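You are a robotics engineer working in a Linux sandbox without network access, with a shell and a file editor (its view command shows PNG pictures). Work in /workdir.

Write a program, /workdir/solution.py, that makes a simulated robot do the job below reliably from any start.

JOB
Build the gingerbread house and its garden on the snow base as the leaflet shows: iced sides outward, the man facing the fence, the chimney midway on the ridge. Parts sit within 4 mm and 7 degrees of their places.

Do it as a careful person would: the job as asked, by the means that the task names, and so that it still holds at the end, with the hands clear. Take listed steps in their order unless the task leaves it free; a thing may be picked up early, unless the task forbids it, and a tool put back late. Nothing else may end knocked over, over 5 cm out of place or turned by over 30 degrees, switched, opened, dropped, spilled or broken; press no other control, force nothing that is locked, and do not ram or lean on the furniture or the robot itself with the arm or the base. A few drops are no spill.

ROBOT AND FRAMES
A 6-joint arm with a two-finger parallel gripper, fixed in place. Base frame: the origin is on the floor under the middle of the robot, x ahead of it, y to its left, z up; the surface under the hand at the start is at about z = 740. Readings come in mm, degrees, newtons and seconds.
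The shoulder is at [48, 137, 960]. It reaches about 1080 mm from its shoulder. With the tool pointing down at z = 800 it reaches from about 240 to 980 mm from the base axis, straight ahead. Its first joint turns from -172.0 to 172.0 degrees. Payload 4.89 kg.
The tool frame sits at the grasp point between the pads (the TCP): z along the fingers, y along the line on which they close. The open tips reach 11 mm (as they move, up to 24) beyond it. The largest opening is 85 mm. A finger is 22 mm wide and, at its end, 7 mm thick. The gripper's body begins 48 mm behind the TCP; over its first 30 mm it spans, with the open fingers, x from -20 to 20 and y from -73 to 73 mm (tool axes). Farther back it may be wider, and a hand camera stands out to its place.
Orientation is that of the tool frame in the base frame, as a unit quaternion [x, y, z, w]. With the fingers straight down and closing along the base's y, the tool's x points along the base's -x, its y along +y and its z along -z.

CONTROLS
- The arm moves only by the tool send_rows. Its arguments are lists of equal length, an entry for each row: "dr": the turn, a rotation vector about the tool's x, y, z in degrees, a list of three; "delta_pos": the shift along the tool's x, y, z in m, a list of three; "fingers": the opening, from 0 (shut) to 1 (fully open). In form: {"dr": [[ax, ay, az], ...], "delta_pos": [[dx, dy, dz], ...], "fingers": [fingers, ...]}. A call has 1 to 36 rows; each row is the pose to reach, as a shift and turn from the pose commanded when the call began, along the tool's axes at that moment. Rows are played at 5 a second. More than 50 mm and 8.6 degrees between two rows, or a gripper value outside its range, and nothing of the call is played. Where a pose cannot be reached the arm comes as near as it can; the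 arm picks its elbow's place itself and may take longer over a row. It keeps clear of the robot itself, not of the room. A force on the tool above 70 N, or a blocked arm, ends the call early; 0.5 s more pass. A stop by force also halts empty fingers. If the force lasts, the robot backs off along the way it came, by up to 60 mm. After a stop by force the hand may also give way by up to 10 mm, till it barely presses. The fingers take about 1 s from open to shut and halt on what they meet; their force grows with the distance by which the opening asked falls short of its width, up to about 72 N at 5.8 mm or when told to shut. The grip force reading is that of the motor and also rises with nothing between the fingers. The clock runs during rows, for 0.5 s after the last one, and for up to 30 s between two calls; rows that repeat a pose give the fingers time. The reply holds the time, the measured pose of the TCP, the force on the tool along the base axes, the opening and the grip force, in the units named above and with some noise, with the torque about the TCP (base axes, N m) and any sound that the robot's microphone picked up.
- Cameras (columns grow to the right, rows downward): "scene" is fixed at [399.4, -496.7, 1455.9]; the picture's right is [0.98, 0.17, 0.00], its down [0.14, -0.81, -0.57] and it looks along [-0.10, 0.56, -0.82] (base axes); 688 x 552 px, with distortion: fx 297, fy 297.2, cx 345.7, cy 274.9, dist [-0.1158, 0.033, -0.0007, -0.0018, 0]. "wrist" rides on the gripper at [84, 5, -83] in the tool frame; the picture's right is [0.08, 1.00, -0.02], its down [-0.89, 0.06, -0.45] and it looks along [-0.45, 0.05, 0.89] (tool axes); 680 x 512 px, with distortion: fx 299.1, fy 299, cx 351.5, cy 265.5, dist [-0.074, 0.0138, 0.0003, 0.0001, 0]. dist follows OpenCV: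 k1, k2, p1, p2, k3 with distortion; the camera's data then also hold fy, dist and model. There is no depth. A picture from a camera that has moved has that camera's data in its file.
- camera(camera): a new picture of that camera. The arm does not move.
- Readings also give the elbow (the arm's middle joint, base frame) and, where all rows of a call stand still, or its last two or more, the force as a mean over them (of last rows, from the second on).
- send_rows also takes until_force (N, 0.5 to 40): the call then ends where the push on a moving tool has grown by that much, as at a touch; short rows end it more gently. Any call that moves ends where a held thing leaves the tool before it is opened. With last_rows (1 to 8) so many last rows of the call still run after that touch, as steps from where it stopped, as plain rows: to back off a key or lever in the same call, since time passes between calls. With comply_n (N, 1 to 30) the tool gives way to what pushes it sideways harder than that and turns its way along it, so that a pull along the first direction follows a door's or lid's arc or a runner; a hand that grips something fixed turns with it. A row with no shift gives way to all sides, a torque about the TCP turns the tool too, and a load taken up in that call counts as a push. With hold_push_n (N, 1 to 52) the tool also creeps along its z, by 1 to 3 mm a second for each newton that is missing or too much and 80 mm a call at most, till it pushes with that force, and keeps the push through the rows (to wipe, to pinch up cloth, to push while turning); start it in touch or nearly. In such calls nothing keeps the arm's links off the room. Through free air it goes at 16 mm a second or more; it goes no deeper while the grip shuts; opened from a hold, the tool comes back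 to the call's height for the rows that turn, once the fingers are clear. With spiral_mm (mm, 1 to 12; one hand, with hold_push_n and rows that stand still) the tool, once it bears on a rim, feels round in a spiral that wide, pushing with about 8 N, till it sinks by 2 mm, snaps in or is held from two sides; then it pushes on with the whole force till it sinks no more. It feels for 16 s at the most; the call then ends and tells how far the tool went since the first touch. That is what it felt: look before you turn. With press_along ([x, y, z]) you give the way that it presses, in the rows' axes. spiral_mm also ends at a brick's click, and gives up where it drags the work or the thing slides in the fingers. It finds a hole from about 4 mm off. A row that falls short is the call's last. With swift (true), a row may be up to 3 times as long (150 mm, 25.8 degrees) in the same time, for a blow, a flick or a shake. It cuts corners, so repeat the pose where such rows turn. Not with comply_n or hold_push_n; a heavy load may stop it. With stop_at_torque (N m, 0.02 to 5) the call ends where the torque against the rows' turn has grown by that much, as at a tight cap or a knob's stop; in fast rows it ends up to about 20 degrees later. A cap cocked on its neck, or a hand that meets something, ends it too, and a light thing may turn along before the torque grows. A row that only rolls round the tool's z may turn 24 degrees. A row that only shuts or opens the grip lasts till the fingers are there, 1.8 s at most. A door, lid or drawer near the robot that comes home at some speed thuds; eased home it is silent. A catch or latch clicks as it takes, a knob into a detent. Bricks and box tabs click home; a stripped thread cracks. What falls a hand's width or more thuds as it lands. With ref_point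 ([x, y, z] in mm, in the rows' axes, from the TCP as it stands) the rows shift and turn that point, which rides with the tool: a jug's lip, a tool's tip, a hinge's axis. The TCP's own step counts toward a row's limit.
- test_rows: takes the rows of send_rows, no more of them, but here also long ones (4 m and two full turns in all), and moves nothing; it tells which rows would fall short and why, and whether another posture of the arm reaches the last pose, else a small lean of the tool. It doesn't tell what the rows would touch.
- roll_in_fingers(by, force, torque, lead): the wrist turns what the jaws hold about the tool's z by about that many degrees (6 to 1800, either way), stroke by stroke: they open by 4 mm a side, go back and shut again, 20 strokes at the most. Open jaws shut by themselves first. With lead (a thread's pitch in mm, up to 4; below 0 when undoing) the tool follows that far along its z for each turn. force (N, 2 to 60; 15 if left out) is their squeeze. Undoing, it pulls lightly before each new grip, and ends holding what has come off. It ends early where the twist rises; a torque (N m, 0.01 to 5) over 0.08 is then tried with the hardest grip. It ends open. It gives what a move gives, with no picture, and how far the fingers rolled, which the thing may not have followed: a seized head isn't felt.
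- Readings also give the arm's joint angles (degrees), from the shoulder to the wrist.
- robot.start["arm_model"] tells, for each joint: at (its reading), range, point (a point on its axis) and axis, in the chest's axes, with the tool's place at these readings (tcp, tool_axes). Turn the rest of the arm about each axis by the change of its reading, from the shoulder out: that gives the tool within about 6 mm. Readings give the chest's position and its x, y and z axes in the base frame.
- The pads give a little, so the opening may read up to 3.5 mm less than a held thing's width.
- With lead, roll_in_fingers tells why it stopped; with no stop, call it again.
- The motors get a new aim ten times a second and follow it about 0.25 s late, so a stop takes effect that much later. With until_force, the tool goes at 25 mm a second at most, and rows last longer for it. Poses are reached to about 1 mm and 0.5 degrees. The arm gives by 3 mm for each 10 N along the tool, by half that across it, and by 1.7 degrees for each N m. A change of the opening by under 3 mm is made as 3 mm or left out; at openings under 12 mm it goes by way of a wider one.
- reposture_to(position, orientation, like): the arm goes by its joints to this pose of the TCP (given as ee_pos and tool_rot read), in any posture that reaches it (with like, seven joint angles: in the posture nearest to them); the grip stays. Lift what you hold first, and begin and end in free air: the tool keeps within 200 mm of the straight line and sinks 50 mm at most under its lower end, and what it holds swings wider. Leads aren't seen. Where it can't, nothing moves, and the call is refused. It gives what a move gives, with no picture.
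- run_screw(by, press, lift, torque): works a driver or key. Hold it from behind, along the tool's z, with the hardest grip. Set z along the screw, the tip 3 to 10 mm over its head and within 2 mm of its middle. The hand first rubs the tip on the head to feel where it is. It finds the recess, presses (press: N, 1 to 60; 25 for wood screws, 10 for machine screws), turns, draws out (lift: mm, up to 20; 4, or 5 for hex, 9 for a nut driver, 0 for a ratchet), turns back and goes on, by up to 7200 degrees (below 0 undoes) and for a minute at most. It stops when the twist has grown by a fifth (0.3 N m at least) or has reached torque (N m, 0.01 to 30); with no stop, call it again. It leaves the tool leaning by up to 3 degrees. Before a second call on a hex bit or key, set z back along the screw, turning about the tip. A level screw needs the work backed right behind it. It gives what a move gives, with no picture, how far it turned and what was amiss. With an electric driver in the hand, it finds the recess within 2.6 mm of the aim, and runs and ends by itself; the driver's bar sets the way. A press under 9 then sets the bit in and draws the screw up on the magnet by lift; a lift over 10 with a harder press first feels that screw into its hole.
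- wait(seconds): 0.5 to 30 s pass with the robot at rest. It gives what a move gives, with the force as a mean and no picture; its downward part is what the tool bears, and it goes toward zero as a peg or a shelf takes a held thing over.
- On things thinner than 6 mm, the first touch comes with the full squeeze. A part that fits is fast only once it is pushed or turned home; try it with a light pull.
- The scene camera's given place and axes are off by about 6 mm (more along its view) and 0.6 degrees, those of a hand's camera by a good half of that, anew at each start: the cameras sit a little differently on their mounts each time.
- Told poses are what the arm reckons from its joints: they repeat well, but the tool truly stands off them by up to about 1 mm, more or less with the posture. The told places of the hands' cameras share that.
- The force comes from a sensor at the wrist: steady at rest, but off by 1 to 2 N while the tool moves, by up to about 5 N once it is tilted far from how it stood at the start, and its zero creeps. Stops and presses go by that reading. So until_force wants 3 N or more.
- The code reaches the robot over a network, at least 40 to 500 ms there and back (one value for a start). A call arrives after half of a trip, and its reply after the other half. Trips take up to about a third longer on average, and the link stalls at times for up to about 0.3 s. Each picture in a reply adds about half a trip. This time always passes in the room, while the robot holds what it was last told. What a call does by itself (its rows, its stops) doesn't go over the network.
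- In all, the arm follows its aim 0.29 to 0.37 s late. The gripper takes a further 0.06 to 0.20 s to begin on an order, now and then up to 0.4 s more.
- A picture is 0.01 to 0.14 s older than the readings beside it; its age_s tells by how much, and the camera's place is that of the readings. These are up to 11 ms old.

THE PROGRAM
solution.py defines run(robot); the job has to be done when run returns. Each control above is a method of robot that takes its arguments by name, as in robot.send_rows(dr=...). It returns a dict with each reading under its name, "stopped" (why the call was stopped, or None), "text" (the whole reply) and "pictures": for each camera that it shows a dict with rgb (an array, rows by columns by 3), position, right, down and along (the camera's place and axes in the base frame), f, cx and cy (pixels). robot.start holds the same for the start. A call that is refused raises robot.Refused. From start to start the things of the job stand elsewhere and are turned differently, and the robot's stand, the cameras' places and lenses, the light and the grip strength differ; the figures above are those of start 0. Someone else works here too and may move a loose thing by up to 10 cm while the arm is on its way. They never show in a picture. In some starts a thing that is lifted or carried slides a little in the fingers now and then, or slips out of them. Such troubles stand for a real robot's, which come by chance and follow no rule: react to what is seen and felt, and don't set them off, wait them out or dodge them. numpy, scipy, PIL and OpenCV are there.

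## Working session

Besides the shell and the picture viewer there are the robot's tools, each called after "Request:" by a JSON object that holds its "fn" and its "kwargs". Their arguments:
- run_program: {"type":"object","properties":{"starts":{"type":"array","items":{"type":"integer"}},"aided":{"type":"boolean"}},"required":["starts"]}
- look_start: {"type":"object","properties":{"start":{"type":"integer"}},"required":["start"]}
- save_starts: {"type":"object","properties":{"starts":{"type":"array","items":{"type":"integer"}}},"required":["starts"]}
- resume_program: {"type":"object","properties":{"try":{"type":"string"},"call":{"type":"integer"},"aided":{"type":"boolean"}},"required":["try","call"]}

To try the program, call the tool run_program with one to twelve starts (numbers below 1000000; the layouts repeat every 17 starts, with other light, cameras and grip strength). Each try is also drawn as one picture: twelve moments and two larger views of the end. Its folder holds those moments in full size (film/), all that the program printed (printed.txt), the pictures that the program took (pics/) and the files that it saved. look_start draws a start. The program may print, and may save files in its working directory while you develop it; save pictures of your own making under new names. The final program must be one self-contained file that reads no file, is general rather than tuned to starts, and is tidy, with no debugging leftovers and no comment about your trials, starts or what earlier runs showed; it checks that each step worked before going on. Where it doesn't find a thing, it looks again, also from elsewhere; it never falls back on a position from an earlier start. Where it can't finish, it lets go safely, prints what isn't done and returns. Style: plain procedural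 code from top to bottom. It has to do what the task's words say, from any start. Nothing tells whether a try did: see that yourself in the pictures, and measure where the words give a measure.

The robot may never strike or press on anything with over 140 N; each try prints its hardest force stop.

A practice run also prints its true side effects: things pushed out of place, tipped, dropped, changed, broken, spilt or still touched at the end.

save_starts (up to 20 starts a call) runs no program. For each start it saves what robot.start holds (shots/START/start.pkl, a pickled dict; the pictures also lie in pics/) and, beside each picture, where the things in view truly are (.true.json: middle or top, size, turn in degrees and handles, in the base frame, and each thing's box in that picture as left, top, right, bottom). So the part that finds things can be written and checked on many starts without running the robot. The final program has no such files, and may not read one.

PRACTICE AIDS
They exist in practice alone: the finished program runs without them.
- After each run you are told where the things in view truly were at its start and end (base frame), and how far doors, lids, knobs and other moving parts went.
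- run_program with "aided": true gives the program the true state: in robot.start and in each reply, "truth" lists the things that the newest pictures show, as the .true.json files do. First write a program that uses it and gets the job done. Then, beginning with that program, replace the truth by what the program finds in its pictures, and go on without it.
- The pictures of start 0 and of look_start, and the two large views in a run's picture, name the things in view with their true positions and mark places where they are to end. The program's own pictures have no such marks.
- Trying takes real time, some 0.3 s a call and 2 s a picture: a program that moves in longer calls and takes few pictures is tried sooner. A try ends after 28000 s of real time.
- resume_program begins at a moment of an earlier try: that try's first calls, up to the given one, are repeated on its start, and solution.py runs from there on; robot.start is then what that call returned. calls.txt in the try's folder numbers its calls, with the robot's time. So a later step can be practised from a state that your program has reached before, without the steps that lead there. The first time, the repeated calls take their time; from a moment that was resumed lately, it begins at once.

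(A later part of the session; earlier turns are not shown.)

```bash
cd /workdir && cat dev/p3_vision.py dev/p4_finding.py
```

```text
# ---------------------------------------------------------------- pictures

def new_thing(kind, pose, shape=None):
    shape = shape or W.shapes[kind]
    corners = np.concatenate([apply(piece.frame, piece.bounds) for piece in shape])
    return SimpleNamespace(kind=kind, pose=pose, shape=shape, radius=norm(np.ptp(corners, axis=0)) / 2,
                           middle=(corners.min(axis=0) + corners.max(axis=0)) / 2)


def middle_of(thing):
    return apply(thing.pose, thing.middle)


def without(things, unwanted):
    return [thing for thing in things if not any(thing is other for other in unwanted)]


def as_picture(data, hand=None):
    """A camera's data in the form used here; hand is the hand as it stood, for its own camera."""
    told = shift(*data["position"])
    axes = np.array([data["right"], data["down"], data["along"]]).T
    told[:3, :3] = Rotation.from_matrix(axes).as_matrix()
    return SimpleNamespace(
        told=told, hand=hand, cache={},
        rgb=cv2.GaussianBlur(np.asarray(data["rgb"], np.float32), (0, 0), 0.7),
        focal=np.array([data["f"], data.get("fy", data["f"])]),
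        centre=np.array([data["cx"], data["cy"]]),
        dist=np.array(data.get("dist", np.zeros(5)), float))


def camera_of(picture):
    return picture.told @ W.mount_error if picture.hand else picture.told


def project(picture, points, camera=None):
    """The pixels of points; those that the lens can't see lie far outside the picture."""
    local = apply(inv(camera_of(picture) if camera is None else camera), points)
    depth = np.maximum(local[..., 2], 1e-3)
    x, y = local[..., 0] / depth, local[..., 1] / depth
    k1, k2, p1, p2, k3 = picture.dist
    rr = np.minimum(x * x + y * y, 4.0)
    gain = 1 + rr * (k1 + rr * (k2 + rr * k3))
    bent = np.stack([x * gain + 2 * p1 * x * y + p2 * (rr + 2 * x * x),
                     y * gain + 2 * p2 * x * y + p1 * (rr + 2 * y * y)], axis=-1)
    return np.where(rr[..., None] < 4.0, bent * picture.focal + picture.centre, -999.0)


def sample(image, pixels):
    """The image's values at pixels, for an array of pixels of any shape."""
    flat = pixels.reshape(-1, 2).astype(np.float32)
    grid = np.pad(flat, ((0, 512 - len(flat) % 512), (0, 0))).reshape(-1, 512, 2)
    values = cv2.remap(image, grid, None, cv2.INTER_LINEAR, borderMode=cv2.BORDER_REPLICATE)
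    values = values.reshape(-1, *image.shape[2:])[:len(flat)]
    return values.reshape(pixels.shape[:-1] + image.shape[2:])


def in_frame(picture, pixels, border=5):
    size = np.array(picture.rgb.shape[1::-1])
    return ((pixels > border) & (pixels < size - 1 - border)).all(axis=-1)


def in_sight(picture, points, owner=None, others=()):
    """Which points the picture shows, past their owner, the other things and the hand."""
    seen = in_frame(picture, project(picture, points))
    eye = camera_of(picture)[:3, 3]
    screens = [(thing, 0.8) for thing in others if thing is not owner]
    screens += [(thing, margin) for thing, margin in ((owner, -0.4), (picture.hand, 1.5)) if thing]
    for thing, margin in screens:
        if seen.any():
            seen[seen] = ~hidden_by(thing, points[seen], eye, margin)
    return seen


def visible_edges(picture, things, others=()):
    """Points, directions and weights of the edges of things that the picture should show."""
    eye, found = camera_of(picture)[:3, 3], []
    for thing in things:
        rows = []
        for piece in thing.shape:
            points, along, face, other_face = np.moveaxis(piece.edges @ thing.pose[:3, :3].T, 1, 0)
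            points = points + thing.pose[:3, 3]
            view = unit(eye - points)
            facing = np.sort([(face * view).sum(1), (other_face * view).sum(1)], axis=0)
            if piece.turned:
                keep, weight = abs(facing[0]) < 0.07, np.ones(len(points))
                along = unit(np.cross(face, view))
            else:
                keep = (facing[1] > 0.04) & (abs((along * view).sum(1)) < 0.985)
                weight = np.where(facing[0] < 0.04, 1.0, 0.25) * norm(np.cross(along, view))
            rows.append(np.c_[points, along, weight][keep])
        rows = np.concatenate(rows)
        found.append(rows[in_sight(picture, rows[:, :3], thing, [*things, *others])])
    found = np.concatenate(found)
    return found[:, :3], found[:, 3:6], found[:, 6]


def edge_normals(picture, points, along):
    direction = unit(project(picture, points + 0.5 * along) - project(picture, points))
    return direction[:, ::-1] * (1, -1)


# ---------------------------------------------------------------- fitting edges

FAINT = 0.03


def nearest_edges(picture, pixels, normals, radius):
    """For each pixel, the offset along its normal to the likeliest edge, and that edge's clarity."""
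    steps = np.arange(-int(radius) - 3, int(radius) + 4)
    sideways = normals[:, ::-1] * (1, -1)
    grid = (pixels[:, None, None] + steps[:, None, None] * normals[:, None, None]
            + np.array([[-1.3], [0], [1.3]]) * sideways[:, None, None])
    profile = sample(picture.rgb, grid).mean(axis=2)
    slope = norm(profile[:, 2:] - profile[:, :-2]) / 2
    before, peak, after = slope[:, :-2], slope[:, 1:-1], slope[:, 2:]
    offsets = steps[2:-2] + np.clip(0.5 * (before - after) / (before - 2 * peak + after - 1e-6), -1, 1)
    contrast = peak / (norm(profile[:, 2:-2]) + 35) * ((peak >= before) & (peak > after))
    best = np.argmax(np.sqrt(contrast) * np.exp(-(offsets / radius) ** 2), axis=1)
    offsets, contrast = offsets[np.arange(len(best)), best], contrast[np.arange(len(best)), best]
    return offsets, contrast ** 2 / (contrast ** 2 + FAINT ** 2)


def fit_edges(pictures, edges, pixels_for, values, spread, radii):
    """Adjust values till pixels_for(picture, points, values) lie on edges in the pictures.

    spread tells how far from zero each value is likely to be, and radii how far to look for
    edges in each round. Returns the values and the share of the edges that were found.
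    """
    free = np.flatnonzero(spread)
    prior = np.diag(1 / np.array(spread, float)[free] ** 2)
    nudges = np.eye(len(values))[free] * 0.01
    normals = [edge_normals(picture, points, along) for picture, (points, along, _) in zip(pictures, edges)]
    weights = np.concatenate([weight for _, _, weight in edges])
    values, share = np.array(values, float), 0.0
    for radius in radii if weights.sum() > 3 else ():
        slopes, found = [], []
        for picture, (points, _, _), normal in zip(pictures, edges, normals):
            pixels = pixels_for(picture, points, values)
            slopes.append([((pixels_for(picture, points, values + nudge) - pixels) * normal).sum(1) * 100
                           for nudge in nudges])
            found.append(nearest_edges(picture, pixels, normal, radius))
        slopes = np.concatenate(slopes, axis=1).T
        offsets, clarity = np.concatenate(found, axis=1)
        step = np.zeros(len(free))
        for tolerance in (radius, radius / 2, radius / 3, radius / 3):
            trust = weights * clarity / (1 + ((offsets - slopes @ step) / tolerance) ** 2) ** 2
            weighted = slopes.T * trust / max(1.0, radius / 2) ** 2
            step = np.linalg.solve(weighted @ slopes + prior, weighted @ offsets - prior @ values[free])
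        values[free] += step
        share = np.average(clarity * np.exp(-((offsets - slopes @ step) / 1.3) ** 2), weights=weights)
    return values, share


def nudged(frame, values):
    """The move that shifts and turns things by six values, taken in the given frame."""
    return frame @ shift(*values[:3]) @ turn(*values[3:6]) @ inv(frame)


def moved(things, move):
    return [new_thing(thing.kind, move @ thing.pose, thing.shape) for thing in things]


def refine(things, pictures, spread, others=(), frame=None, radius=5.0):
    """The small common move that makes things fit the pictures, and how well they then fit."""
    frame = things[0].pose if frame is None else frame
    values, others = np.zeros(6), without(others, things)
    for radii in ((radius, radius * 0.6), (max(2.0, radius * 0.4), 2.0, 1.5)):
        move = nudged(frame, values)
        edges = [visible_edges(picture, moved(things, move), others) for picture in pictures]

        def pixels_for(picture, points, trial):
            return project(picture, apply(nudged(frame, trial) @ inv(move), points))

        values, share = fit_edges(pictures, edges, pixels_for, values, spread, radii)
    return nudged(frame, values), share


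def edge_maps(picture, blur):
    """For each of eight directions, how clear an edge with that normal runs near each pixel."""
    if ("edges", blur) not in picture.cache:
        dx, dy = (cv2.Sobel(picture.rgb, cv2.CV_32F, *order) / 8 for order in ((1, 0), (0, 1)))
        level = (norm(picture.rgb) + 35) ** 2
        even, odd = (dx * dx - dy * dy).sum(2) / level, (2 * dx * dy).sum(2) / level
        scale = np.hypot(even, odd) + (1.3 * FAINT) ** 2
        disc = cv2.getStructuringElement(cv2.MORPH_ELLIPSE, (2 * blur - 1,) * 2)
        maps = []
        for angle in range(0, 360, 45):
            agree = np.maximum((even * float(cosd(angle)) + odd * float(sind(angle))) / scale, 0)
            maps.append(cv2.GaussianBlur(cv2.dilate(agree ** 2, disc), (0, 0), 0.6 * blur))
        maps = np.array(maps) - 0.5 * np.roll(maps, 4, axis=0)
        picture.cache["edges", blur] = (maps * 120).astype(np.int8)
    return picture.cache["edges", blur]


def search(things, pictures, moves, shifts, others=(), blur=3):
    """Try each move of the things with each shift; for each move, its best score and whole move."""
    results, others = [], without(others, things)
    for move in moves:
        total, weight_sum = np.zeros(len(shifts)), 10.0
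        for picture in pictures:
            points, along, weight = visible_edges(picture, moved(things, move), others)
            some = slice(None, None, len(points) // 150 + 1)
            points, along, weight = points[some], along[some], weight[some]
            normals = edge_normals(picture, points, along)
            bins = np.round(atand(normals[:, 1], normals[:, 0]) / 22.5).astype(int) % 8
            pixels = project(picture, points + shifts[:, None])
            inside = in_frame(picture, pixels, 0)
            pixels = np.round(pixels * inside[..., None]).astype(int)
            total += (edge_maps(picture, blur)[bins, pixels[..., 1], pixels[..., 0]] * inside) @ weight
            weight_sum += weight.sum()
        results.append((total.max() / weight_sum / 120, shift(*shifts[total.argmax()]) @ move))
    return sorted(results, key=lambda result: -result[0])


def disc_of_shifts(radius, step, axes=np.eye(3)[:2]):
    ticks = np.arange(-(radius // step), radius // step + 1) * step
    grid = np.array(list(product(ticks, ticks)))
    return grid[norm(grid) <= radius + step / 2] @ axes


# ---------------------------------------------------------------- finding the base

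def rays(picture, pixels):
    """The directions in which pixels look."""
    bent = (np.reshape(pixels, (-1, 1, 2)) - picture.centre) / picture.focal
    straight = cv2.undistortPoints(bent, np.eye(3), picture.dist)[:, 0]
    return np.c_[straight, np.ones(len(straight))] @ camera_of(picture)[:3, :3].T


def on_level(picture, pixels, height):
    eye, ways = camera_of(picture)[:3, 3], rays(picture, pixels)
    return eye + ways * (height - eye[2]) / np.minimum(ways[:, 2:], -0.05)


def white_plates(picture):
    """Poses and scales of bright patches that are shaped like the base's top."""
    whiteness = picture.rgb.min(axis=2)
    for level in np.linspace(0.45, 0.85, 5) * np.percentile(whiteness, 99):
        mask = cv2.morphologyEx((whiteness > level).astype(np.uint8), cv2.MORPH_OPEN, np.ones((3, 3)))
        for contour in cv2.findContours(mask, cv2.RETR_LIST, cv2.CHAIN_APPROX_NONE)[0]:
            if len(contour) > 150:
                outline = on_level(picture, contour, W.table + BASE_TOP)[:, :2].astype(np.float32)
                middle, sides, angle = cv2.minAreaRect(outline)
                scales = np.sort(sides) / (237, 277)
                filled = cv2.contourArea(outline) / (np.prod(sides) + 1)
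                if abs(scales - 1).max() < 0.2 and filled > 0.75:
                    pose = shift(*middle, W.table) @ turn(z=angle + 90 * (sides[0] < sides[1]))
                    yield filled - 2 * np.ptp(scales), pose, scales.mean()


def calibrate(pose, scale, pictures, rounds=((18, 14, 11, 9), (8, 6, 5, 4), (3, 2, 2, 1.5))):
    """Fit the base's pose, the kit's scale and the camera's seat on the hand, all at once."""
    seat = W.mount_error
    for radii in rounds:
        base = new_thing("base", pose, kit_shapes(scale)["base"])

        def pixels_for(picture, points, trial):
            points = apply(nudged(pose, trial) @ pose, apply(inv(pose), points) * (1 + trial[6] / 100))
            return project(picture, points, picture.told @ seat @ shift(*trial[7:10]) @ turn(*trial[10:]))

        values, share = fit_edges(pictures, [visible_edges(picture, [base]) for picture in pictures],
                                  pixels_for, np.zeros(13), [20, 20, 20, 0, 0, 5, 5, 5, 5, 5, 1, 1, 1], radii)
        pose, scale = nudged(pose, values) @ pose, scale * (1 + values[6] / 100)
        seat = seat @ shift(*values[7:10]) @ turn(*values[10:])
    return share, pose, scale, seat


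# ---------------------------------------------------------------- depth

def depth_points(left, right):
    """Points and their colours from two pictures side by side, in the left camera's frame."""
    camera, other = camera_of(left), camera_of(right)
    baseline = norm(other[:3, 3] - camera[:3, 3])
    across = unit(other[:3, 3] - camera[:3, 3])
    down = unit(np.cross(camera[:3, 2], across))
    columns, rows = np.meshgrid(np.arange(-440, 360), np.arange(-260, 260))
    ways = np.dstack([columns / 300, rows / 300, np.ones(rows.shape)]) @ [across, down, np.cross(across, down)]
    images, usable = [], []
    for picture in (left, right):
        pixels = project(picture, camera_of(picture)[:3, 3] + ways)
        images.append(sample(picture.rgb, pixels).astype(np.uint8))
        usable.append(in_frame(picture, pixels, 2) & (sample(hand_mask(picture), pixels) == 0))
    matcher = cv2.StereoSGBM_create(8, 96, 5, 500, 2400, 1, 31, 12, 80, 1, cv2.STEREO_SGBM_MODE_SGBM_3WAY)
    disparity = matcher.compute(*images) / 16
    partner = np.clip(np.arange(rows.shape[1]) - disparity, 0, None).astype(int)
    good = (disparity > 12) & usable[0] & np.take_along_axis(usable[1], partner, axis=1)
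    return ways[good] * (300 * baseline / disparity[good, None]) @ camera[:3, :3], images[0][good]


def hand_mask(picture):
    if "hand" not in picture.cache:
        mask = np.zeros(picture.rgb.shape[:2], np.uint8)
        for piece in picture.hand.shape:
            pixels = project(picture, apply(picture.hand.pose, piece.edges[:, 0]))
            if (pixels[:, 0] > -999).any():
                cv2.fillConvexPoly(mask, cv2.convexHull(pixels[pixels[:, 0] > -999].astype(np.int32)), 1)
        picture.cache["hand"] = cv2.dilate(mask, np.ones((17, 17)))
    return picture.cache["hand"]
```

```bash
cd /workdir && cat dev/p5_things.py dev/p6_travel.py
```

```text
# ---------------------------------------------------------------- colours

# Shares of red, green and blue under white light, how far they may stray, and the least brightness.
COLOURS = {"white": ((0.335, 0.335, 0.33), 0.04, 0.6),
           "pink": ((0.42, 0.265, 0.315), 0.055, 0.45),
           "green": ((0.32, 0.48, 0.20), 0.09, 0.08),
           "brown": ((0.54, 0.31, 0.15), 0.12, 0.05),
           "red": ((0.61, 0.19, 0.20), 0.12, 0.25),
           "yellow": ((0.50, 0.40, 0.10), 0.08, 0.42),
           "purple": ((0.34, 0.22, 0.44), 0.12, 0.15)}


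def measure_white(pictures):
    points = apply(W.base.pose, W.base.shape[0].skin[1::2])
    colours = np.concatenate([sample(picture.rgb, project(picture, points))[in_sight(picture, points)]
                              for picture in pictures])
    unclipped = colours[colours.max(axis=1) <= np.percentile(colours.max(axis=1), 25)]
    return np.median(unclipped / unclipped[:, 1:2], axis=0) * np.median(colours[:, 1])


def likeness(colours, name):
    """How well colours agree with a named one, from 0 to 1."""
    shares, stray, least = COLOURS[name]
    balanced = colours / W.white + 0.005
    total = balanced.sum(axis=-1)
    tint, named = balanced / total[..., None] - 1 / 3, np.subtract(shares, 1 / 3)
    if name not in ("white", "pink"):
        tint *= np.minimum(1, norm(named) / (norm(tint) + 1e-6))[..., None]
    return np.exp(-(norm(tint - named) / stray) ** 2) * np.minimum(total / (3 * least), 1) ** 3


def colour_fit(things, pictures, others=()):
    """How well the pictures show the colours of things where they would be."""
    seen = {}
    for picture, thing in product(pictures, things):
        for piece in thing.shape:
            if piece.colour:
                points = apply(thing.pose, piece.skin)
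                owner = None if piece.turned else thing
                points = points[in_sight(picture, points, owner, without([*things, *others], [thing]))]
                colours = sample(picture.rgb, project(picture, points))
                seen.setdefault(piece.colour, []).extend(likeness(colours, piece.colour))
    return np.mean([np.sum(values) / (len(values) + 2) for values in seen.values()])


# ---------------------------------------------------------------- maps of the table

CELL = 4.0
GRID = np.dstack(np.meshgrid(np.arange(-100, 1300, CELL), np.arange(-1200, 1200, CELL), indexing="ij"))


def cells_of(points):
    index = np.round((points[..., :2] - GRID[0, 0]) / CELL).astype(int)
    index = np.clip(index, 0, np.array(GRID.shape[:2]) - 1)
    return index[..., 0], index[..., 1]


def level(height):
    return np.dstack([GRID, np.broadcast_to(height, GRID.shape[:2])])


def height_map(clouds):
    """The heights over the table that at least two clouds of depth points agree on."""
    maps = np.zeros((len(clouds) + 2, *GRID.shape[:2]), np.float32)
    for heights, (picture, points, _) in zip(maps, clouds):
        points = apply(camera_of(picture), points)
        np.maximum.at(heights, cells_of(points), points[:, 2] - W.table)
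    return ndimage.median_filter(np.sort(maps, axis=0)[-2], 3)


def colour_map(pictures, colour, height):
    """How much each cell at that height shows the colour; near pictures count most."""
    spots = level(height)
    total, weight_sum = np.zeros(GRID.shape[:2]), np.full(GRID.shape[:2], 0.03)
    for picture in pictures:
        distance = norm(spots - camera_of(picture)[:3, 3])
        near = distance < 700
        pixels = project(picture, spots[near])
        weight = in_frame(picture, pixels) * (sample(hand_mask(picture), pixels) == 0)
        weight = weight * (400 / np.maximum(distance[near], 300)) ** 6
        total[near] += weight * likeness(sample(picture.rgb, pixels), colour)
        weight_sum[near] += weight
    return total / weight_sum


def peaks(field, radius, count):
    """The places of the clearest spots of about that radius in a map."""
    blobs = (ndimage.gaussian_filter(field, 0.5 * radius / CELL)
             - ndimage.gaussian_filter(field, 1.5 * radius / CELL))
    tops = (blobs == ndimage.maximum_filter(blobs, int(3 * radius / CELL))) & (blobs > 0.03)
    return GRID[tops][np.argsort(-blobs[tops])[:count]]


def sheet_side(frame, rough, outward, pictures):
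    """Where a leaflet's white margin ends on one side; its depth points tell that only roughly."""
    sides = rough + outward * np.arange(-60, 61)
    points = apply(frame, [[(0.58 * z, -side, z) for z in range(5, 160, 10)] for side in sides])
    total, count = np.zeros(len(sides) - 10), 10.0
    for picture in pictures:
        if norm(camera_of(picture)[:3, 3] - points[60, 0]) < 650:
            pixels = project(picture, points)
            seen = in_frame(picture, pixels) & (sample(hand_mask(picture), pixels) == 0)
            colours = sample(picture.rgb, pixels)
            white = likeness(2.5 * colours, "white") * seen
            step = norm(colours[4:-6] - colours[10:]) / (norm(colours[4:-6]) + 20) * seen[10:]
            total += (np.minimum(step, 0.3) * np.sqrt(white[4:-6] * white[:-10])).sum(axis=1)
            count += seen[10:].sum(axis=1)
    clarity = total / count
    return sides[10 + clarity.argmax()] + 3 * outward if clarity.max() > 0.08 else rough + 15 * outward


def find_leaflets(clouds):
    """The leaflets, which are white sheets that lean back by 30 degrees, as things to keep clear of."""
    points = np.concatenate([apply(camera_of(picture), points[likeness(1.5 * colours, "white") > 0.4])
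                             for picture, points, colours in clouds]) - (0, 0, W.table)
    points = np.unique(np.round(points[(points[:, 2] > 35) & (points[:, 2] < 240)] / 5), axis=0) * 5
    leaflets = []
    while len(points) > 400 and len(leaflets) < 3:
        sheets = []
        for yaw in range(-100, 100):
            foot = points @ (cosd(yaw), sind(yaw), -0.58)
            counts, bounds = np.histogram(foot, np.arange(0, 1400, 3))
            middle = bounds[ndimage.uniform_filter(counts, 3).argmax()] + 1.5
            sheets.append((abs(foot - middle) < 5, yaw, middle))
        on_sheet, yaw, foot = max(sheets, key=lambda sheet: sheet[0].sum())
        counts, bounds = np.histogram(points[on_sheet] @ (sind(yaw), -cosd(yaw), 0), range(-1500, 1500, 10))
        stretches = ndimage.label(ndimage.binary_closing(counts > 5, iterations=2))[0]
        stretch = stretches == np.bincount(stretches, counts * (stretches > 0)).argmax()
        if counts[stretch].sum() < 300 or points[on_sheet, 2].std() < 20:
            break
        span = bounds[:-1][stretch]
        frame, half = turn(z=yaw) @ shift(foot, -span.mean()), np.ptp(span) / 2 + 5
        for tolerance in (15, 10, 6):
            x, y, z = apply(inv(frame), points).T
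            near = (abs(x - 0.58 * z) < tolerance) & (abs(y) < half)
            slant, offset = np.polyfit(y[near], (x - 0.58 * z)[near], 1)
            frame = frame @ shift(offset) @ turn(z=-atand(slant, 1))
        frame = shift(z=W.table) @ frame
        sides = [sheet_side(frame, half * outward, outward, [cloud[0] for cloud in clouds]) for outward in (-1, 1)]
        shape = [prism([(-4, 0), (170, 0), (170, 300)], *sides, frame=UPRIGHT)]
        leaflets.append(new_thing("leaflet", frame, shape))
        points = points[distance_to(leaflets[-1], points + (0, 0, W.table)) > 60]
    return leaflets


# ---------------------------------------------------------------- finding the parts

RACKED = {"wall rack": [("side wall", 0, -57), ("side wall", 0, -19), ("gable", 0, 19), ("gable", 0, 57)],
          "figure rack": [("fence", -45, -57), ("fence", -45, -19), ("man", 45, -19),
                          ("lower tree", -45, 19), ("lower tree", -45, 57),
                          ("upper tree", 45, 19), ("upper tree", 45, 57)]}

# The spot by which each loose thing is noticed: its colour, its radius and its place on the thing.
SPOTS = {"wall rack": (None, 60, (0, 0, 50)),
         "figure rack": ("green", 70, (-5, 38, 45)),
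         "roof": ("pink", 11, (0, -4.7, 20)),
         "chimney": ("white", 14, (0, 0, 40)),
         "pop": ("pink", 10, (0, 0, POP_STICK)),
         "window gable": ("brown", 50, (0, 0, 48)),
         "door gable": ("brown", 50, (0, 0, 48)),
         "side wall": ("brown", 40, (0, 0, 35)),
         "fence": ("brown", 25, (0, 0, 20)),
         "man": ("brown", 20, (0, 0, 32)),
         "lower tree": ("green", 20, (0, 0, 35)),
         "upper tree": ("green", 20, (0, 0, 25)),
         **{colour + " gumdrop": (colour, 8, (0, 0, 14)) for colour in GUMDROP_HOLES}}

# How far a fit may shift and turn a thing, along and about x, y and z.
ON_TABLE, ANYHOW = (6, 6, 0.5, 0.2, 0.2, 6), (4, 4, 3, 4, 4, 4)


def is_round(kind):
    return kind == "pop" or "gumdrop" in kind


def resting_poses(kind):
    """The ways in which a thing rests on the table, the handiest first. Lying, its top is toward -x."""
    face, back, side, other_side = (turn(y=-90) @ turn(z=angle) for angle in (90, 270, 0, 180))
    if kind == "pop":
        tilts = [turn(y=-81.5)]
    elif kind in ("side wall", "chimney"):
        tilts = [np.eye(4), side, other_side, face, back]
    elif kind == "roof" or kind in RACKED:
        tilts = [np.eye(4)]
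    else:
        tilts = [np.eye(4), side] if is_round(kind) else [np.eye(4), face, back]
    return [shift(z=W.table - apply(tilt, edge_points(W.shapes[kind]))[:, 2].min()) @ tilt for tilt in tilts]


def likely_poses(kind):
    """The poses in which a loose thing is looked for: flat parts lie, and a pop may be propped up."""
    rests = resting_poses(kind)
    if kind == "pop":
        return rests + [rests[0] @ nudged(shift(z=POP_STICK * W.scale), (0, 0, 0, 0, -18, 0))]
    return rests[-2:] if kind in FLAT else rests


def group_at(kind, pose):
    """A thing, followed by the parts that stand in it if it is a rack."""
    return [new_thing(kind, pose)] + [
        new_thing(part, pose @ shift(x * W.scale, y * W.scale, RACK_FLOOR * W.scale))
        for part, x, y in RACKED.get(kind, [])]


def best_pictures(pictures, point, others, count):
    around = point + 12 * np.array([(0, 0, 1), (1, 1, 0), (1, -1, 0), (-1, 1, 0), (-1, -1, 0)])
    seeing = [picture for picture in pictures if in_sight(picture, around, None, others).mean() > 0.5]
    return sorted(seeing, key=lambda picture: norm(camera_of(picture)[:3, 3] - point))[:count]


def best_fit(group, pictures, radius, yaws=(0,), spread=ON_TABLE, pivot=None):
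    """Fit things anew, within a radius and some turns. Returns the score and the move."""
    pivot = shift(*middle_of(group[0])) if pivot is None else pivot
    others = without(W.things, group)
    moves = [pivot @ turn(z=yaw) @ inv(pivot) for yaw in yaws]
    shifts = disc_of_shifts(radius, np.interp(radius, (4, 10, 60), (1, 2, 4.5)))
    fits = []
    for _, move in search(group, pictures[:3], moves, shifts, others, 2 + (radius > 4))[:4]:
        nudge, share = refine(moved(group, move), pictures, spread, others, move @ pivot)
        colour = colour_fit(moved(group, nudge @ move), pictures, others)
        fits.append((share * np.sqrt(colour), nudge @ move))
    return max(fits, key=lambda fit: fit[0])


def fit_at(kind, rest, place, pictures):
    """The best fit of a resting thing with its spot near a place: its score and its group."""
    _, radius, spot = SPOTS[kind]
    spot = apply(rest, np.multiply(spot, W.scale))
    pivot = shift(*place, spot[2])
    group = group_at(kind, shift(*place - spot[:2]) @ rest)
    pictures = best_pictures(pictures, pivot[:3, 3], W.things, 5)
    if not pictures:
        return 0.0, group
    step = {"chimney": 15, "roof": 6}.get(kind, 30 if "gumdrop" in kind else 8)
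    yaws = [0] if "gumdrop" in kind and rest[2, 2] > 0.9 else range(0, 360, step)
    score, move = best_fit(group, pictures, 0.75 * radius, yaws, ON_TABLE, pivot)
    score *= np.interp(norm(place - W.base.pose[:2, 3]), (600, 900), (1, 0.6))
    return score * (1 if kind == "pop" or rest[2, 2] > 0.9 else 0.85), moved(group, move)


def candidates(kind, pictures):
    """Fits of a kind of thing at the places where its spot may show, the best first."""
    colour, radius, spot = SPOTS[kind]
    rests = likely_poses(kind)
    height = apply(rests[0], np.multiply(spot, W.scale))[2]
    field = colour_map(pictures, colour, height) if colour else 1.0 * (abs(W.heights - 90) < 45)
    places = [place for place in peaks(field, radius, 12)
              if all(distance_to(thing, [(*place, height)])[0] > 3 for thing in W.things)]
    fits = []
    for place in places[:6]:
        fits.append(max((fit_at(kind, rest, place, pictures) for rest in rests), key=lambda fit: fit[0]))
        if fits[-1][0] > 0.48 and "gumdrop" not in kind:
            break
    return sorted(fits, key=lambda fit: -fit[0])


def update_clutter():
    """Take the known things out of the map of heights; what is left, widened, is clutter."""
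    W.heights[W.heights < 26] = 0
    for thing in W.things:
        raised = np.nonzero(W.heights)
        top, margin = (290, 40) if thing.kind == "leaflet" else (110, 22)
        columns = level(W.table)[raised] + np.arange(5, top, 20)[:, None, None] * (0, 0, 1)
        W.heights[raised] *= distance_to(thing, columns).min(axis=0) > margin
    W.clutter = ndimage.maximum_filter(ndimage.grey_opening(W.heights, 2), 5)


# ---------------------------------------------------------------- keeping clear

class Trouble(Exception):
    """A step did not work."""


ROOMY = 25.0
NO_LOAD = np.empty((0, 3))


def arm_points(tool):
    """Points along the wrist's links and the forearm."""
    coords = arm_coords(tool)
    end = forearm_end(coords)
    bend = np.clip((norm(end) ** 2 + UPPER_ARM ** 2 - FOREARM ** 2) / (2 * norm(end) * UPPER_ARM), -1, 1)
    rise = atand(end[1], end[0]) + np.degrees(np.arccos(bend))
    corners = apply(shift(*SHOULDER) @ turn(z=coords[0]), [
        (UPPER_ARM * cosd(rise), 0, UPPER_ARM * sind(rise)), (end[0], 0, end[1]), (end[0], WRIST_SIDE, end[1])])
    corners = np.r_[corners, apply(tool, [(0, 0, -HAND_LENGTH), (0, 0, -200)])]
    return np.linspace(corners[:-1], corners[1:], 9).reshape(-1, 3)


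def clearance(tool, width, things, load=NO_LOAD):
    """How far the arm, the hand and a load, as points in the tool's frame, stay from everything."""
    points, room = hand_points(round(width))
    links = arm_points(tool)
    points = np.r_[apply(tool, points), links, apply(tool, load)]
    room = np.r_[room, np.full(len(links), 68.0), np.zeros(len(load))]
    height = points[:, 2] - room - W.table
    least = min(ROOMY, height.min(), max(3.0, (height - W.clutter[cells_of(points)]).min()))
    for thing in things:
        near = norm(points - middle_of(thing)) < room + (thing.radius + max(least, 0))
        if near.any():
            least = min(least, (distance_to(thing, points[near]) - room[near]).min())
    return least


def surroundings():
    return without(W.things, [W.held])


def load_points():
    return apply(inv(W.grip), edge_points(W.held.shape)) if W.held else NO_LOAD


# ---------------------------------------------------------------- getting about

def sweep(start, end):
    """Poses that take the arm evenly from one set of arm coordinates to another."""
    for count in range(1, 300):
        poses = [arm_pose(within_reach(coords)) for coords in np.linspace(start, end, count + 1)]
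        steps = (gap(a, b) for a, b in zip(poses, poses[1:]))
        if all(distance < 35 and angle < 7 for distance, angle in steps):
            return poses[1:] + poses[-1:]
    raise Trouble("there is no smooth way there")


def room_at(pose):
    return clearance(pose, max(W.width, W.opening), surroundings(), load_points())


def lead_out(pose):
    """Poses from this one to where the arm can rise freely: back along the tool, if need be."""
    ways = []
    for back in (0, 40, 80):
        poses = [pose @ shift(z=-step) for step in range(0, back + 1, 20)]
        rising = [shift(z=rise) @ poses[-1] for rise in range(15, 151, 15)]
        if reachable(poses[-1]) or not back:
            ways.append((min(10, *map(room_at, poses + rising)) - back / 50, poses))
    return max(ways, key=lambda way: way[0])[1]


def travel(target):
    """Go to a pose in free air, over whatever is in the way or may have been put there."""
    leaving, arriving = lead_out(W.aim), lead_out(target)[::-1]
    start, end = arm_coords(leaving[-1]), arm_coords(arriving[0])
    tightest = min(map(room_at, leaving + arriving))
    lowest = max(start[2], end[2])
    if norm(W.aim[:2, 3] - target[:2, 3]) > 70:
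        hanging = max(30, *(-(load_points() @ pose[2, :3]).min(initial=0) for pose in (W.aim, target)))
        lowest = max(lowest, W.table + 55 + hanging)
    ways = []
    for height in np.arange(lowest, max(lowest, W.table + 430) + 1, 30):
        corners = [start, *[np.r_[coords[:2], height, coords[3:]] for coords in (start, end)], end]
        legs = [sweep(a, b) if abs(a - b).max() > 0.1 else [] for a, b in zip(corners, corners[1:])]
        up, over, down = (min(map(room_at, leg), default=ROOMY) for leg in legs)
        if min(up, over, down) > min(tightest - 1, 1.5):
            ways.append((min(over, 20) + min(up, down, 8), leaving[1:] + sum(legs, []) + arriving))
            if over >= (20 if len(legs[1]) > 3 else 0.8 * tightest):
                break
    if not ways:
        raise Trouble("there is no free way for the arm")
    if not follow(max(ways, key=lambda way: way[0])[1]):
        raise Trouble("the arm was stopped on its way")


def glide(target, step=15.0, **options):
    return follow(line(W.aim, target, step), **options)


def set_fingers(opening):
    opening = float(np.clip(opening, 0, OPEN))
    if abs(opening - W.opening) > 0.5:
        W.opening = opening
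        follow([W.aim] * 3)


# ---------------------------------------------------------------- looking

def take_picture():
    hand = new_thing("hand", W.tool, hand_shape(round(W.width))[:-1])
    if W.held:
        W.held.pose = W.tool @ inv(W.grip)
    return as_picture(W.robot.camera(camera="wrist")["pictures"]["wrist"], hand)


def view_of(point, distance, pitch, roll, spin):
    """Arm coordinates from which the hand's camera sees a point past the fingers."""
    spot = apply(W.mount, distance * unit(np.array([0, -0.15, 1])))
    coords = np.array([bearing(point), 600, 900, pitch, roll, spin], float)
    for _ in range(8):
        miss = apply(turn(z=-coords[0]), point - apply(arm_pose(coords), spot))
        coords[:3] += atand(miss[1], norm((point - SHOULDER)[:2])), miss[0], miss[2]
    return coords


def roomy_pose(coords):
    """The nearest pose, inward and upward, at which the hand has ample room; or None."""
    for back in range(0, 161, 20):
        pose = arm_pose(within_reach(np.add(coords, [0, -0.6 * back, back, 0, 0, 0])))
        if reachable(pose) and clearance(pose, OPEN, surroundings(), load_points()) >= ROOMY:
            return pose
    return None


def pictures_from(views, opening=OPEN):
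    pictures = []
    for pose in map(roomy_pose, views):
        if pose is not None:
            travel(pose)
            if not W.held:
                set_fingers(opening)
            pictures.append(take_picture())
    return pictures


def scan(swings, radius, pitch=0):
    """Take pairs of pictures from high up, and note their depth points."""
    for swing in swings:
        for left in pictures_from([(swing, radius, W.table + 330, pitch, 0, 0)]):
            travel(shift(*40 * left.told[:3, 0]) @ W.aim)
            W.clouds.append((left, *depth_points(left, take_picture())))
    W.things = [thing for thing in W.things if thing.kind != "leaflet"] + find_leaflets(W.clouds)
    W.heights = height_map(W.clouds)
    update_clutter()


def look_at(point, distance=230, count=2):
    spin = float(np.clip(arm_coords(W.tool)[5], -150, 150))
    leans = [(5, -12), (5, 12), (25, 0), (-15, 0)][:count]
    return pictures_from([view_of(point, distance, pitch, roll, spin) for pitch, roll in leans])


# ---------------------------------------------------------------- the survey

BASE_VIEWS = ((300, 0, 0, 0), (280, 22, 0, 0), (250, 0, -20, 80), (250, 15, 0, 160),
              (250, -20, 0, 0), (250, 0, 20, -80), (250, 0, 0, -160))


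def best_plate(pictures):
    plates = [plate for picture in pictures for plate in white_plates(picture)]
    return max(plates, key=lambda plate: plate[0])[1:] if plates else None


def find_base():
    """Scan the table, find the base and set the camera right by it."""
    plate = best_plate([as_picture(W.robot.camera(camera="scene")["pictures"]["scene"])])
    middle = bearing((plate[0] if plate else W.tool)[:3, 3])
    for aside in (0, 50, -50):
        scan(middle + aside + np.array([-65, -38, -11, 16]), 430)
        scan(middle + aside + np.array([28, 10, -8, -26, -44, -62]), 750)
        pictures = [cloud[0] for cloud in W.clouds]
        plate = best_plate(pictures)
        if plate:
            pose, scale = plate
            pictures += pictures_from([view_of(apply(pose, (0, 0, 40)), *view) for view in BASE_VIEWS])
            fits = [calibrate(pose @ turn(z=half_turn), scale, pictures) for half_turn in (0, 180)]
            share, pose, scale, seat = max(fits, key=lambda fit: fit[0])
            if share > 0.58:
                W.mount_error, W.scale, W.table, W.shapes = seat, scale, pose[2, 3], kit_shapes(scale)
                W.base = new_thing("base", pose)
                W.white = measure_white(pictures)
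                W.things, W.built = [W.base, *find_leaflets(W.clouds)], [W.base]
                W.heights = height_map(W.clouds)
                update_clutter()
                return pictures
    raise Trouble("the snow base was not found")


def find(kind, pictures):
    """A further thing of that kind, as its group, or None. Doubtful places get a close look."""
    fits = candidates(kind, pictures)
    scores = [fit[0] for fit in fits] + [0, 0]
    note("find", kind, scores[:3], fits[0][1][0].pose[:3, 3] if fits else "")  # DEV
    if scores[0] > 0.33 and scores[0] - scores[1] > 0.27:
        return fits[0][1]
    closer = []
    for score, group in fits[:3]:
        if score > max(0.12, scores[0] - 0.27):
            spot = apply(group[0].pose, np.multiply(SPOTS[kind][2], W.scale))
            views = look_at(spot, 200 + SPOTS[kind][1], 3)
            closer += [fit_at(kind, rest, spot[:2], views) for rest in likely_poses(kind)]
    score, group = max(closer, key=lambda fit: fit[0], default=(0, None))
    note("closer", [fit[0] for fit in closer])  # DEV
    return group if score > 0.35 else None


def find_all(kinds, pictures):
    """Add things of these kinds to the known ones, looking from elsewhere for those not seen."""
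    missing = list(kinds)
    swings = bearing(W.base.pose[:3, 3]) + np.arange(-80, 51, 18)
    for further in ([], [(swing, 760, W.table + 260, 25, 0, 160) for swing in swings],
                    [(swing, 400, W.table + 260, -10, 0, 0) for swing in swings[::-1]]):
        if missing:
            pictures = pictures + pictures_from(further)
        for kind in list(missing):
            group = find(kind, pictures)
            if group:
                W.things += group
                missing.remove(kind)
                update_clutter()
```

```bash
cd /workdir && cat dev/p7_icing.py dev/hooks.py dev/build.sh dev/data.py dev/t13.py dev/t15.py dev/ed.py dev/mont.py; ls runs tmp | head -100
```

```text
# ---------------------------------------------------------------- telling the iced sides

def strokes(*lines):
    """Points (x, z) along lines on a face and along their mirror images."""
    points = np.concatenate([np.linspace(line[:2], line[2:], 8) for line in lines])
    return np.r_[points, points * (-1, 1)]


# For each kind: points on the icing, and for each of them a bare point close by.
ICING = {"gable": (strokes((4, 104.2, 24, 87.7), (26, 86, 46, 69.6), (48, 64, 48, 40)),
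                   strokes((7, 95, 22, 82.5), (24, 80.5, 41, 66.5), (42, 62, 42, 42))),
         "side wall": (strokes((14, 50, 29, 50), (14, 44, 29, 44), (14, 36, 29, 36)),
                       strokes((0, 50, 5, 50), (38, 44, 42, 44), (0, 36, 5, 36))),
         "man": (strokes((4, 65, 4, 66.5), (0, 56.5, 4, 58.5), (18, 43, 18, 48)),
                 strokes((0, 68, 0, 71), (3, 51, 6, 48), (11, 44, 11, 47)))}
GABLE_DOT = strokes((0, 84, 2, 87)), strokes((10, 81, 13, 86))


def contrast(pose, marks, pictures, others):
    """The log ratios of the colours at marks to those beside them on the face toward -y.

    Also returns how much of the face was seen, where 1 is one whole good view.
    """
    marked, bare = (apply(pose, np.insert(points, 1, -3.7, axis=1) * W.scale) for points in marks)
    total, seen = np.zeros(3), 0.0
    for picture in pictures:
        way = camera_of(picture)[:3, 3] - marked.mean(axis=0)
        facing = -unit(way) @ pose[:3, 1]
        if facing > 0.3:
            both = in_sight(picture, marked, None, others) & in_sight(picture, bare, None, others)
            colours = [sample(picture.rgb, project(picture, points[both])) + 8 for points in (marked, bare)]
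            weight = min(1.0, facing * 400 / norm(way)) ** 3 / len(marked)
            total += weight * np.log(colours[0] / colours[1]).sum(axis=0)
            seen += weight * both.sum()
    return total / (seen + 1e-3), seen


def iced_evidence(part, pictures):
    """Above zero if the icing is on the part's side toward -y, below zero if on the other."""
    evidence = 0.0
    for sign, pose in ((1, part.pose), (-1, part.pose @ turn(z=180))):
        ratios, seen = contrast(pose, ICING[part.kind], pictures, without(W.things, [part]))
        evidence += sign * np.clip((ratios[1] - 0.13) / 0.1, -1, 2) * min(1.0, seen / 0.4)
    return evidence


def door_evidence(gable, pictures):
    """Above zero if the dot under the gable's apex is red, as over the door; below if yellow."""
    ratios, seen = contrast(gable.pose, GABLE_DOT, pictures, without(W.things, [gable]))
    return np.clip((ratios[0] - 2 * ratios[1]) / 0.2, -2, 2) * min(1.0, seen / 0.3)


def view_from(point, direction, distance):
    """Arm coordinates that put the camera about that way from a point, looking at it."""
    views = []
    for pitch, roll, spin in product((-20, 0, 20, 35), (-25, 0, 25), range(-160, 161, 40)):
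        coords = within_reach(view_of(point, distance, pitch, roll, spin))
        camera = arm_pose(coords) @ W.mount
        way = unit(camera[:3, 3] - point)
        cost = 60 * norm(way - direction) + (abs(pitch) + abs(roll)) / 10
        views.append((cost + 200 * max(0, 0.87 + way @ camera[:3, 2]), coords))
    views.sort(key=lambda view: view[0])
    return next((coords for _, coords in views if reachable(arm_pose(coords))
                 and clearance(arm_pose(coords), OPEN, W.things) >= ROOMY), views[0][1])


def study_rack(rack):
    """Turn the models of a rack's one-sided parts as their icing lies, and name the gables."""
    group = [thing for thing in W.things if thing is rack
             or any(thing.kind == kind for kind, _, _ in RACKED[rack.kind])]
    parts = [part for part in group if part.kind in ICING]
    gables = [part for part in parts if part.kind == "gable"]
    middle = np.mean([apply(part.pose, (0, 0, 55)) for part in parts], axis=0)
    pictures = []
    for aside, rise in ((0, 1.25), (0.6, 1.1), (-0.6, 1.7)):
        ways = [unit(rack.pose[:3, :3] @ (aside, side, rise)) for side in (-1, 1)]
        pictures += pictures_from([view_from(middle, way, 190 + 25 * len(gables)) for way in ways])
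        move = refine(group, pictures, ON_TABLE, W.things)[0]
        for thing in group:
            thing.pose = move @ thing.pose
        evidence = [iced_evidence(part, pictures) for part in parts]
        for part, value in zip(parts, evidence):
            part.pose = part.pose @ turn(z=180 * (value < 0))
        if gables:
            evidence.append(door_evidence(gables[0], pictures) - door_evidence(gables[1], pictures))
        note("evidence", rack.kind, np.array(evidence), six(inv(rack.pose) @ move @ rack.pose))  # DEV
        if min(np.abs(evidence)) > 1.2:
            break
    for gable, kind in zip(gables[::1 if evidence[-1] > 0 else -1], ("door gable", "window gable")):
        gable.kind, gable.shape = kind, W.shapes[kind]


# ---- dev hooks
import pickle as _pk, time as _time, traceback as _tb
np.set_printoptions(precision=1, suppress=True, linewidth=200)
_LOG = []; _PICS = []; _STATES = []; _CALLS = []
def _fmt(a):
    if isinstance(a, (float, np.floating)): return '%.2f' % a
    if isinstance(a, (list, tuple)): return '(' + ' '.join(map(_fmt, a)) + ')'
    if isinstance(a, np.ndarray): return '[' + ' '.join('%.1f' % x for x in a.ravel()) + ']'
    return str(a)
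def six(p): return np.r_[p[:3, 3], rotvec(p)]
def truth_gap(thing):
    T = [t for t in (_PICS[-1]['truth'] or [] if _PICS else []) if thing.kind.split()[-1] in t['name'] and thing.kind.split()[0] in t['name']]
    if not T: return 'T?'
    m = middle_of(thing); t = min(T, key=lambda t: norm(t['centre'] - m))
    return 'T' + _fmt((t['centre'] - m) @ thing.pose[:3, :3]) + '/%.0f' % (t['tilt'] - np.degrees(np.arccos(min(1, thing.pose[2, 2]))))
def note(*a):
    s = 'c%d p%d t%.0f ' % (getattr(W, 'calls', 0), len(_PICS), getattr(W, 't', 0)) + ' '.join(map(_fmt, a))
    if not hasattr(W, 'calls'):
        if getattr(W, 'verbose', 0): print(s)
        return
    _LOG.append(s)
    _STATES.append(dict(text=s, pics=len(_PICS), tool=W.tool, grip=getattr(W, 'grip', None), things=[(t.kind, t.pose, t is W.held, any(t is b for b in W.built)) for t in W.things]))
class _Spy:
    def __init__(s, r): s.r = r; s.start = r.start; s.Refused = r.Refused; W.calls = 0
    def __getattr__(s, k):
        def f(**kw):
            W.calls += 1; r = getattr(s.r, k)(**kw); W.t = r.get('t', getattr(W, 't', 0))
            if k == 'camera':
                p = dict(r['pictures'][kw['camera']]); p.pop('rgb')
                _PICS.append(dict(pic=p, cam=kw['camera'], tool=W.tool, width=W.width, truth=r.get('truth'), call=W.calls))
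            else:
                _CALLS.append((W.calls, {q: v for q, v in kw.items() if q not in ('dr', 'delta_pos')}, {q: v for q, v in r.items() if q not in ('pictures', 'truth', 'text')}))
                ex = {q: r[q] for q in r if q not in s.start and q not in ('mean force', 'truth') and not q.startswith(('joints allow', 'stopped in'))}
                if ex or (r['stopped'] and 'as was asked' not in r['stopped']): note('REPLY', (r['stopped'] or '')[:70], str(ex)[:150], np.array(r['wrist_force']))
            return r
        return f
_run = run
def run(robot):
    t0 = _time.time(); c0 = _time.process_time()
    try: _run(_Spy(robot))
    except Exception: note('CRASH', _tb.format_exc()); print(_tb.format_exc()[-600:])
    finally:
        open('log.txt', 'w').write('\n'.join(_LOG) + '\n')
        keep = {k: getattr(W, k, None) for k in ('mount', 'mount_error', 'scale', 'table', 'white', 'clutter', 'heights', 'spots')}
        _pk.dump(dict(pics=_PICS, states=_STATES, calls=_CALLS, W=keep, leaflets=[t.shape for t in W.things if t.kind == 'leaflet']), open('state.pkl', 'wb'))
        print('real %.0f cpu %.0f troubles %d' % (_time.time() - t0, _time.process_time() - c0, sum('TROUBLE' in l for l in _LOG)))
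#!/bin/bash
# dev build keeps '# DEV' lines and appends dev/hooks.py; "final" strips them
cd /workdir && cat dev/p[0-9]*.py dev/hooks.py > dev/prog.py
if [ "$1" = final ]; then cat dev/p[0-9]*.py | grep -v '# DEV$' > solution.py; else cat dev/prog.py "$@" > solution.py; fi
import pickle,glob,numpy as np,cv2,sys
sys.path.insert(0,'/workdir'); sys.path.insert(0,'/workdir/dev')
from mont import mont
def surveys(sel=None,name='s*[yo]'):
    for f in sorted(glob.glob(f'/workdir/runs/*/{name}.pkl')):
        n=int(f.split('start')[1].split('/')[0])
        if sel and n not in sel: continue
        yield n,pickle.load(open(f,'rb'))
from prog import *
def pics_of(d,tag=None):
    return [as_picture(v['pic'],new_thing('hand',v['tool'],hand_shape(85)[:-1])) for v in d['views'] if tag in (None,v['tag'])]
def overlay(p,things,others=(),zoom=1,crop=None,col=(0,255,0)):
    im=cv2.resize(np.clip(p.rgb,0,255).astype(np.uint8)[:,:,::-1],None,fx=zoom,fy=zoom,interpolation=cv2.INTER_CUBIC)
    P,A,w=visible_edges(p,things,others); uv=(project(p,P)+.5)*zoom-.5
    for (u,v),ww in zip(uv,w): cv2.circle(im,(int(round(u)),int(round(v))),0 if zoom<2 else 1,col if ww>.26 else (255,200,0),-1)
    if crop:
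        c=(uv.min(0)+uv.max(0))/2 if len(uv) else np.array([340,256])*zoom
        im=cv2.getRectSubPix(im,(crop,crop),(float(int(c[0])+.5),float(int(c[1])+.5)))
    return im
NAMES={'snow base':'base','roof panel':'roof','lower tree half':'lower tree','upper tree half':'upper tree','biscuit fence':'fence','cake pop':'pop','gingerbread man':'man'}
def true_things(truth,table,s):
    out=[]
    for t in truth:
        k=NAMES.get(t['name'],t['name'])
        if k not in W.shapes: continue
        if k=='pop':
            pose=shift(*t['centre'])@turn(z=t['yaw'])@turn(x=t['tilt'])@shift(z=-33*s)
        else: pose=shift(*t['centre'][:2],table+(0 if k in('base','roof') else 4*s))@turn(z=t['yaw'])
        out.append(new_thing(k,pose))
    return out
CAL=pickle.load(open('/workdir/tmp/cal.pkl','rb'))
def setup(n):
    b,s,me=CAL[n]; W.mount_error=me; W.scale=s; W.table=b[2,3]; W.shapes=kit_shapes(s); W.base=new_thing('base',b)
def world(n):
    setup(n); T,W.clutter=pickle.load(open(f'/workdir/tmp/world{n}.pkl','rb')); W.things=[new_thing(*t) for t in T]; W.base=W.things[0]; W.held=None
np.set_printoptions(precision=2,suppress=True,linewidth=200)
import json,os
def load_try(name):
    d=glob.glob(f'/workdir/runs/{name}*')[0]; S=pickle.load(open(d+'/state.pkl','rb')); S['dir']=d
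    S['files']=sorted(glob.glob(d+'/pics/*.png'),key=lambda f:int(os.path.basename(f).split('_')[0]))[-len(S['pics']):]
    for k,v in S['W'].items(): setattr(W,k,v)
    W.shapes=kit_shapes(W.scale); return S
def load_state(S,i):
    st=S['states'][i]; L=list(S['leaflets'])
    W.things=[new_thing(k,p,L.pop(0) if k=='leaflet' else None) for k,p,h,b in st['things']]
    W.held=next((t for t,x in zip(W.things,st['things']) if x[2]),None); W.built=[t for t,x in zip(W.things,st['things']) if x[3]]; W.base=W.things[0]; W.tool=W.aim=st['tool']; W.grip=st['grip']
    return st
def pic(S,n):
    "picture pN of the log (1-based)"
    m=S['pics'][n-1]; d=dict(m['pic'],rgb=cv2.imread(S['files'][n-1])[:,:,::-1])
    return as_picture(d,new_thing('hand',m['tool'],hand_shape(round(m['width']))[:-1]) if m['cam']=='wrist' else None)
def states(S,word): return [i for i,s in enumerate(S['states']) if word in s['text']]
from data import *
import time,prog
def show(tag,p,t0):
    t=p.part; th=without(W.things,[t]); a,b=p.start@p.grip,p.end@p.grip
    print(f'{tag:14s} cost {p.firmness:.1f}/{p.cost:.1f} tip',np.round(apply(p.grip,[0,0,tip_reach(p.width)])/W.scale),'w %.0f'%p.width,'lean',round(atand(norm(p.grip[:2,2]),-p.grip[2,2])),np.round(arm_coords(a)[3:]),np.round(arm_coords(b)[3:]),'room %.1f %.1f'%(clearance(a,p.width+8,th),clearance(b,p.width+8,th)),round(time.time()-t0,1))
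# dry run of the whole job with an ideal robot
def dry():
    def follow(poses,**o):
        if o.get('until_force',0) in (4,9): poses=poses[:-3] or poses[:1]
        for q in poses:
            c=arm_coords(q); st=norm(forearm_end(c))
            if st>816 or abs(c[5])>174: print('   UNREACH',round(st),c[3:].round(),sys._getframe(2).f_code.co_name); break
        W.aim=W.tool=poses[-1]; W.width=W.opening+2.4*(W.opening<W.last_w); return True
    pm=prog.plan_move
    def plan_move(parts,places):
        t0=time.time(); p=pm(parts,places)
        if not p: print(parts[0].kind,'no plan',round(time.time()-t0))
        else:
            W.last_w=p.width
            if p.cost>LIM or len(places)>1: show(parts[0].kind+('' if len(places)==1 else ' PARK'),p,t0)
        return p
    prog.follow=follow; prog.plan_move=plan_move; prog.take_picture=lambda:None; prog.check_place=lambda *a,**k:True; prog.check_grip=lambda p:None
LIM=float(sys.argv[2]) if len(sys.argv)>2 else 0
if __name__=='__main__':
  dry()
  for n in eval(sys.argv[1]):
    if isinstance(n,str): S=load_try(n); load_state(S,states(S,'==')[0])
    else: world(n)
    W.built=[W.base]; print('==',n); t00=time.time(); W.spots=[t.pose[:2,3] for t in W.things if t.kind!='leaflet']
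    W.aim=W.tool=arm_pose([0,500,1050,0,0,0]); W.opening=W.width=85; W.missed=None; W.last_w=0; W.force=np.zeros(3)
    persist(clear_the_way,leaflet_steps())
    for kind,pl in leaflet_steps():
        if not persist(move_one,kind,pl): print('FAILED',kind); W.held=None
    print('total',round(time.time()-t00))
from data import *
def why(tool,width,things):
    pts,room=hand_points(round(width)); P=apply(tool,pts); L=arm_points(tool); out=[]
    for t in things:
        d=distance_to(t,P)-room; e=distance_to(t,L)-68
        if d.min()<3: out.append((t.kind,'hand',round(d.min(),1),pts[d.argmin()].round().tolist()))
        if e.min()<3: out.append((t.kind,'arm',round(e.min(),1),int(e.argmin())))
    c=arm_coords(tool); return 'stretch %.0f'%norm(forearm_end(c)),c[3:].round().tolist(),out
if __name__=='__main__':
  world(212); W.built=[W.base]
  for kind in STEPS:
    for p in places_for(kind):
        end=W.base.pose@p
        if kind in('window gable','lower tree','upper tree'):
            for z in {'window gable':(80,),'lower tree':(36,60),'upper tree':(55,)}[kind]:
              for sd in (0,180):
                tool=end@shift(z=z*W.scale+24.7)@turn(z=sd)@DOWN
                print(kind,z,*why(tool,14,W.built+[t for t in W.things if t.kind=='leaflet']))
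        W.built.append(new_thing(kind,end))
  for t in W.things:
    if t.kind=='leaflet': print(six(inv(W.base.pose)@t.pose),t.shape[0].bounds)
def sub(p,a,b,cnt=1):
    s=open(p).read(); assert a in s,(p,a); open(p,'w').write(s.replace(a,b,cnt))
def between(p,a,b,new):
    s=open(p).read(); i=s.index(a); j=s.index(b,i) if b else len(s); open(p,'w').write(s[:i]+new+s[j:])
import sys,pickle,cv2,numpy as np
def mont(ims,cols,out,scale=1):
    h=max(i.shape[0] for i in ims); w=max(i.shape[1] for i in ims)
    ims=[cv2.copyMakeBorder(np.ascontiguousarray(i),0,h-i.shape[0],0,w-i.shape[1],cv2.BORDER_CONSTANT) for i in ims]
    while len(ims)%cols: ims.append(ims[0]*0)
    m=np.vstack([np.hstack(ims[i:i+cols]) for i in range(0,len(ims),cols)])
    if scale!=1: m=cv2.resize(m,None,fx=scale,fy=scale,interpolation=cv2.INTER_AREA if scale<1 else cv2.INTER_CUBIC)
    cv2.imwrite(out,m)
if __name__=='__main__':
    cols=int(sys.argv[1]); sc=float(sys.argv[2]); ims=[]
    for f in sys.argv[3:]:
        im=pickle.load(open(f,'rb'))['pic']['rgb'][:,:,::-1].copy() if f.endswith('pkl') else cv2.imread(f)
        cv2.putText(im,f.split('/')[-1],(5,25),0,0.8,(0,0,255),2); ims.append(im)
    mont(ims,cols,'tmp/a.png',sc)
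runs:
002_start1
003_start1
005_start11
006_start11
007_start102
007_start103
007_start104
007_start105
007_start106
007_start107
007_start108
007_start109
007_start110
008_start111
008_start112
008_start113
008_start114
008_start115
008_start116
008_start117
008_start118
008_start3
009_start204
009_start205
009_start206
009_start207
009_start208
009_start209
009_start210
009_start211
009_start212
010_start210
010_start211
011_start210
012_start210
013_start210
014_start210

tmp:
a.png
b.png
basetop.npy
cal.pkl
leaf.pkl
leaf_r.png
leaf_t.png
o1
o2
p
scene_0.png
scene_1.png
scene_2.png
world204.pkl
world205.pkl
world206.pkl
world207.pkl
world208.pkl
world209.pkl
world210.pkl
world211.pkl
world212.pkl
wrist_0.png
wrist_1.png
wrist_2.png
```

```bash
cd /workdir && dev/build.sh && python -c "import solution"
```

```text
(no output)
```

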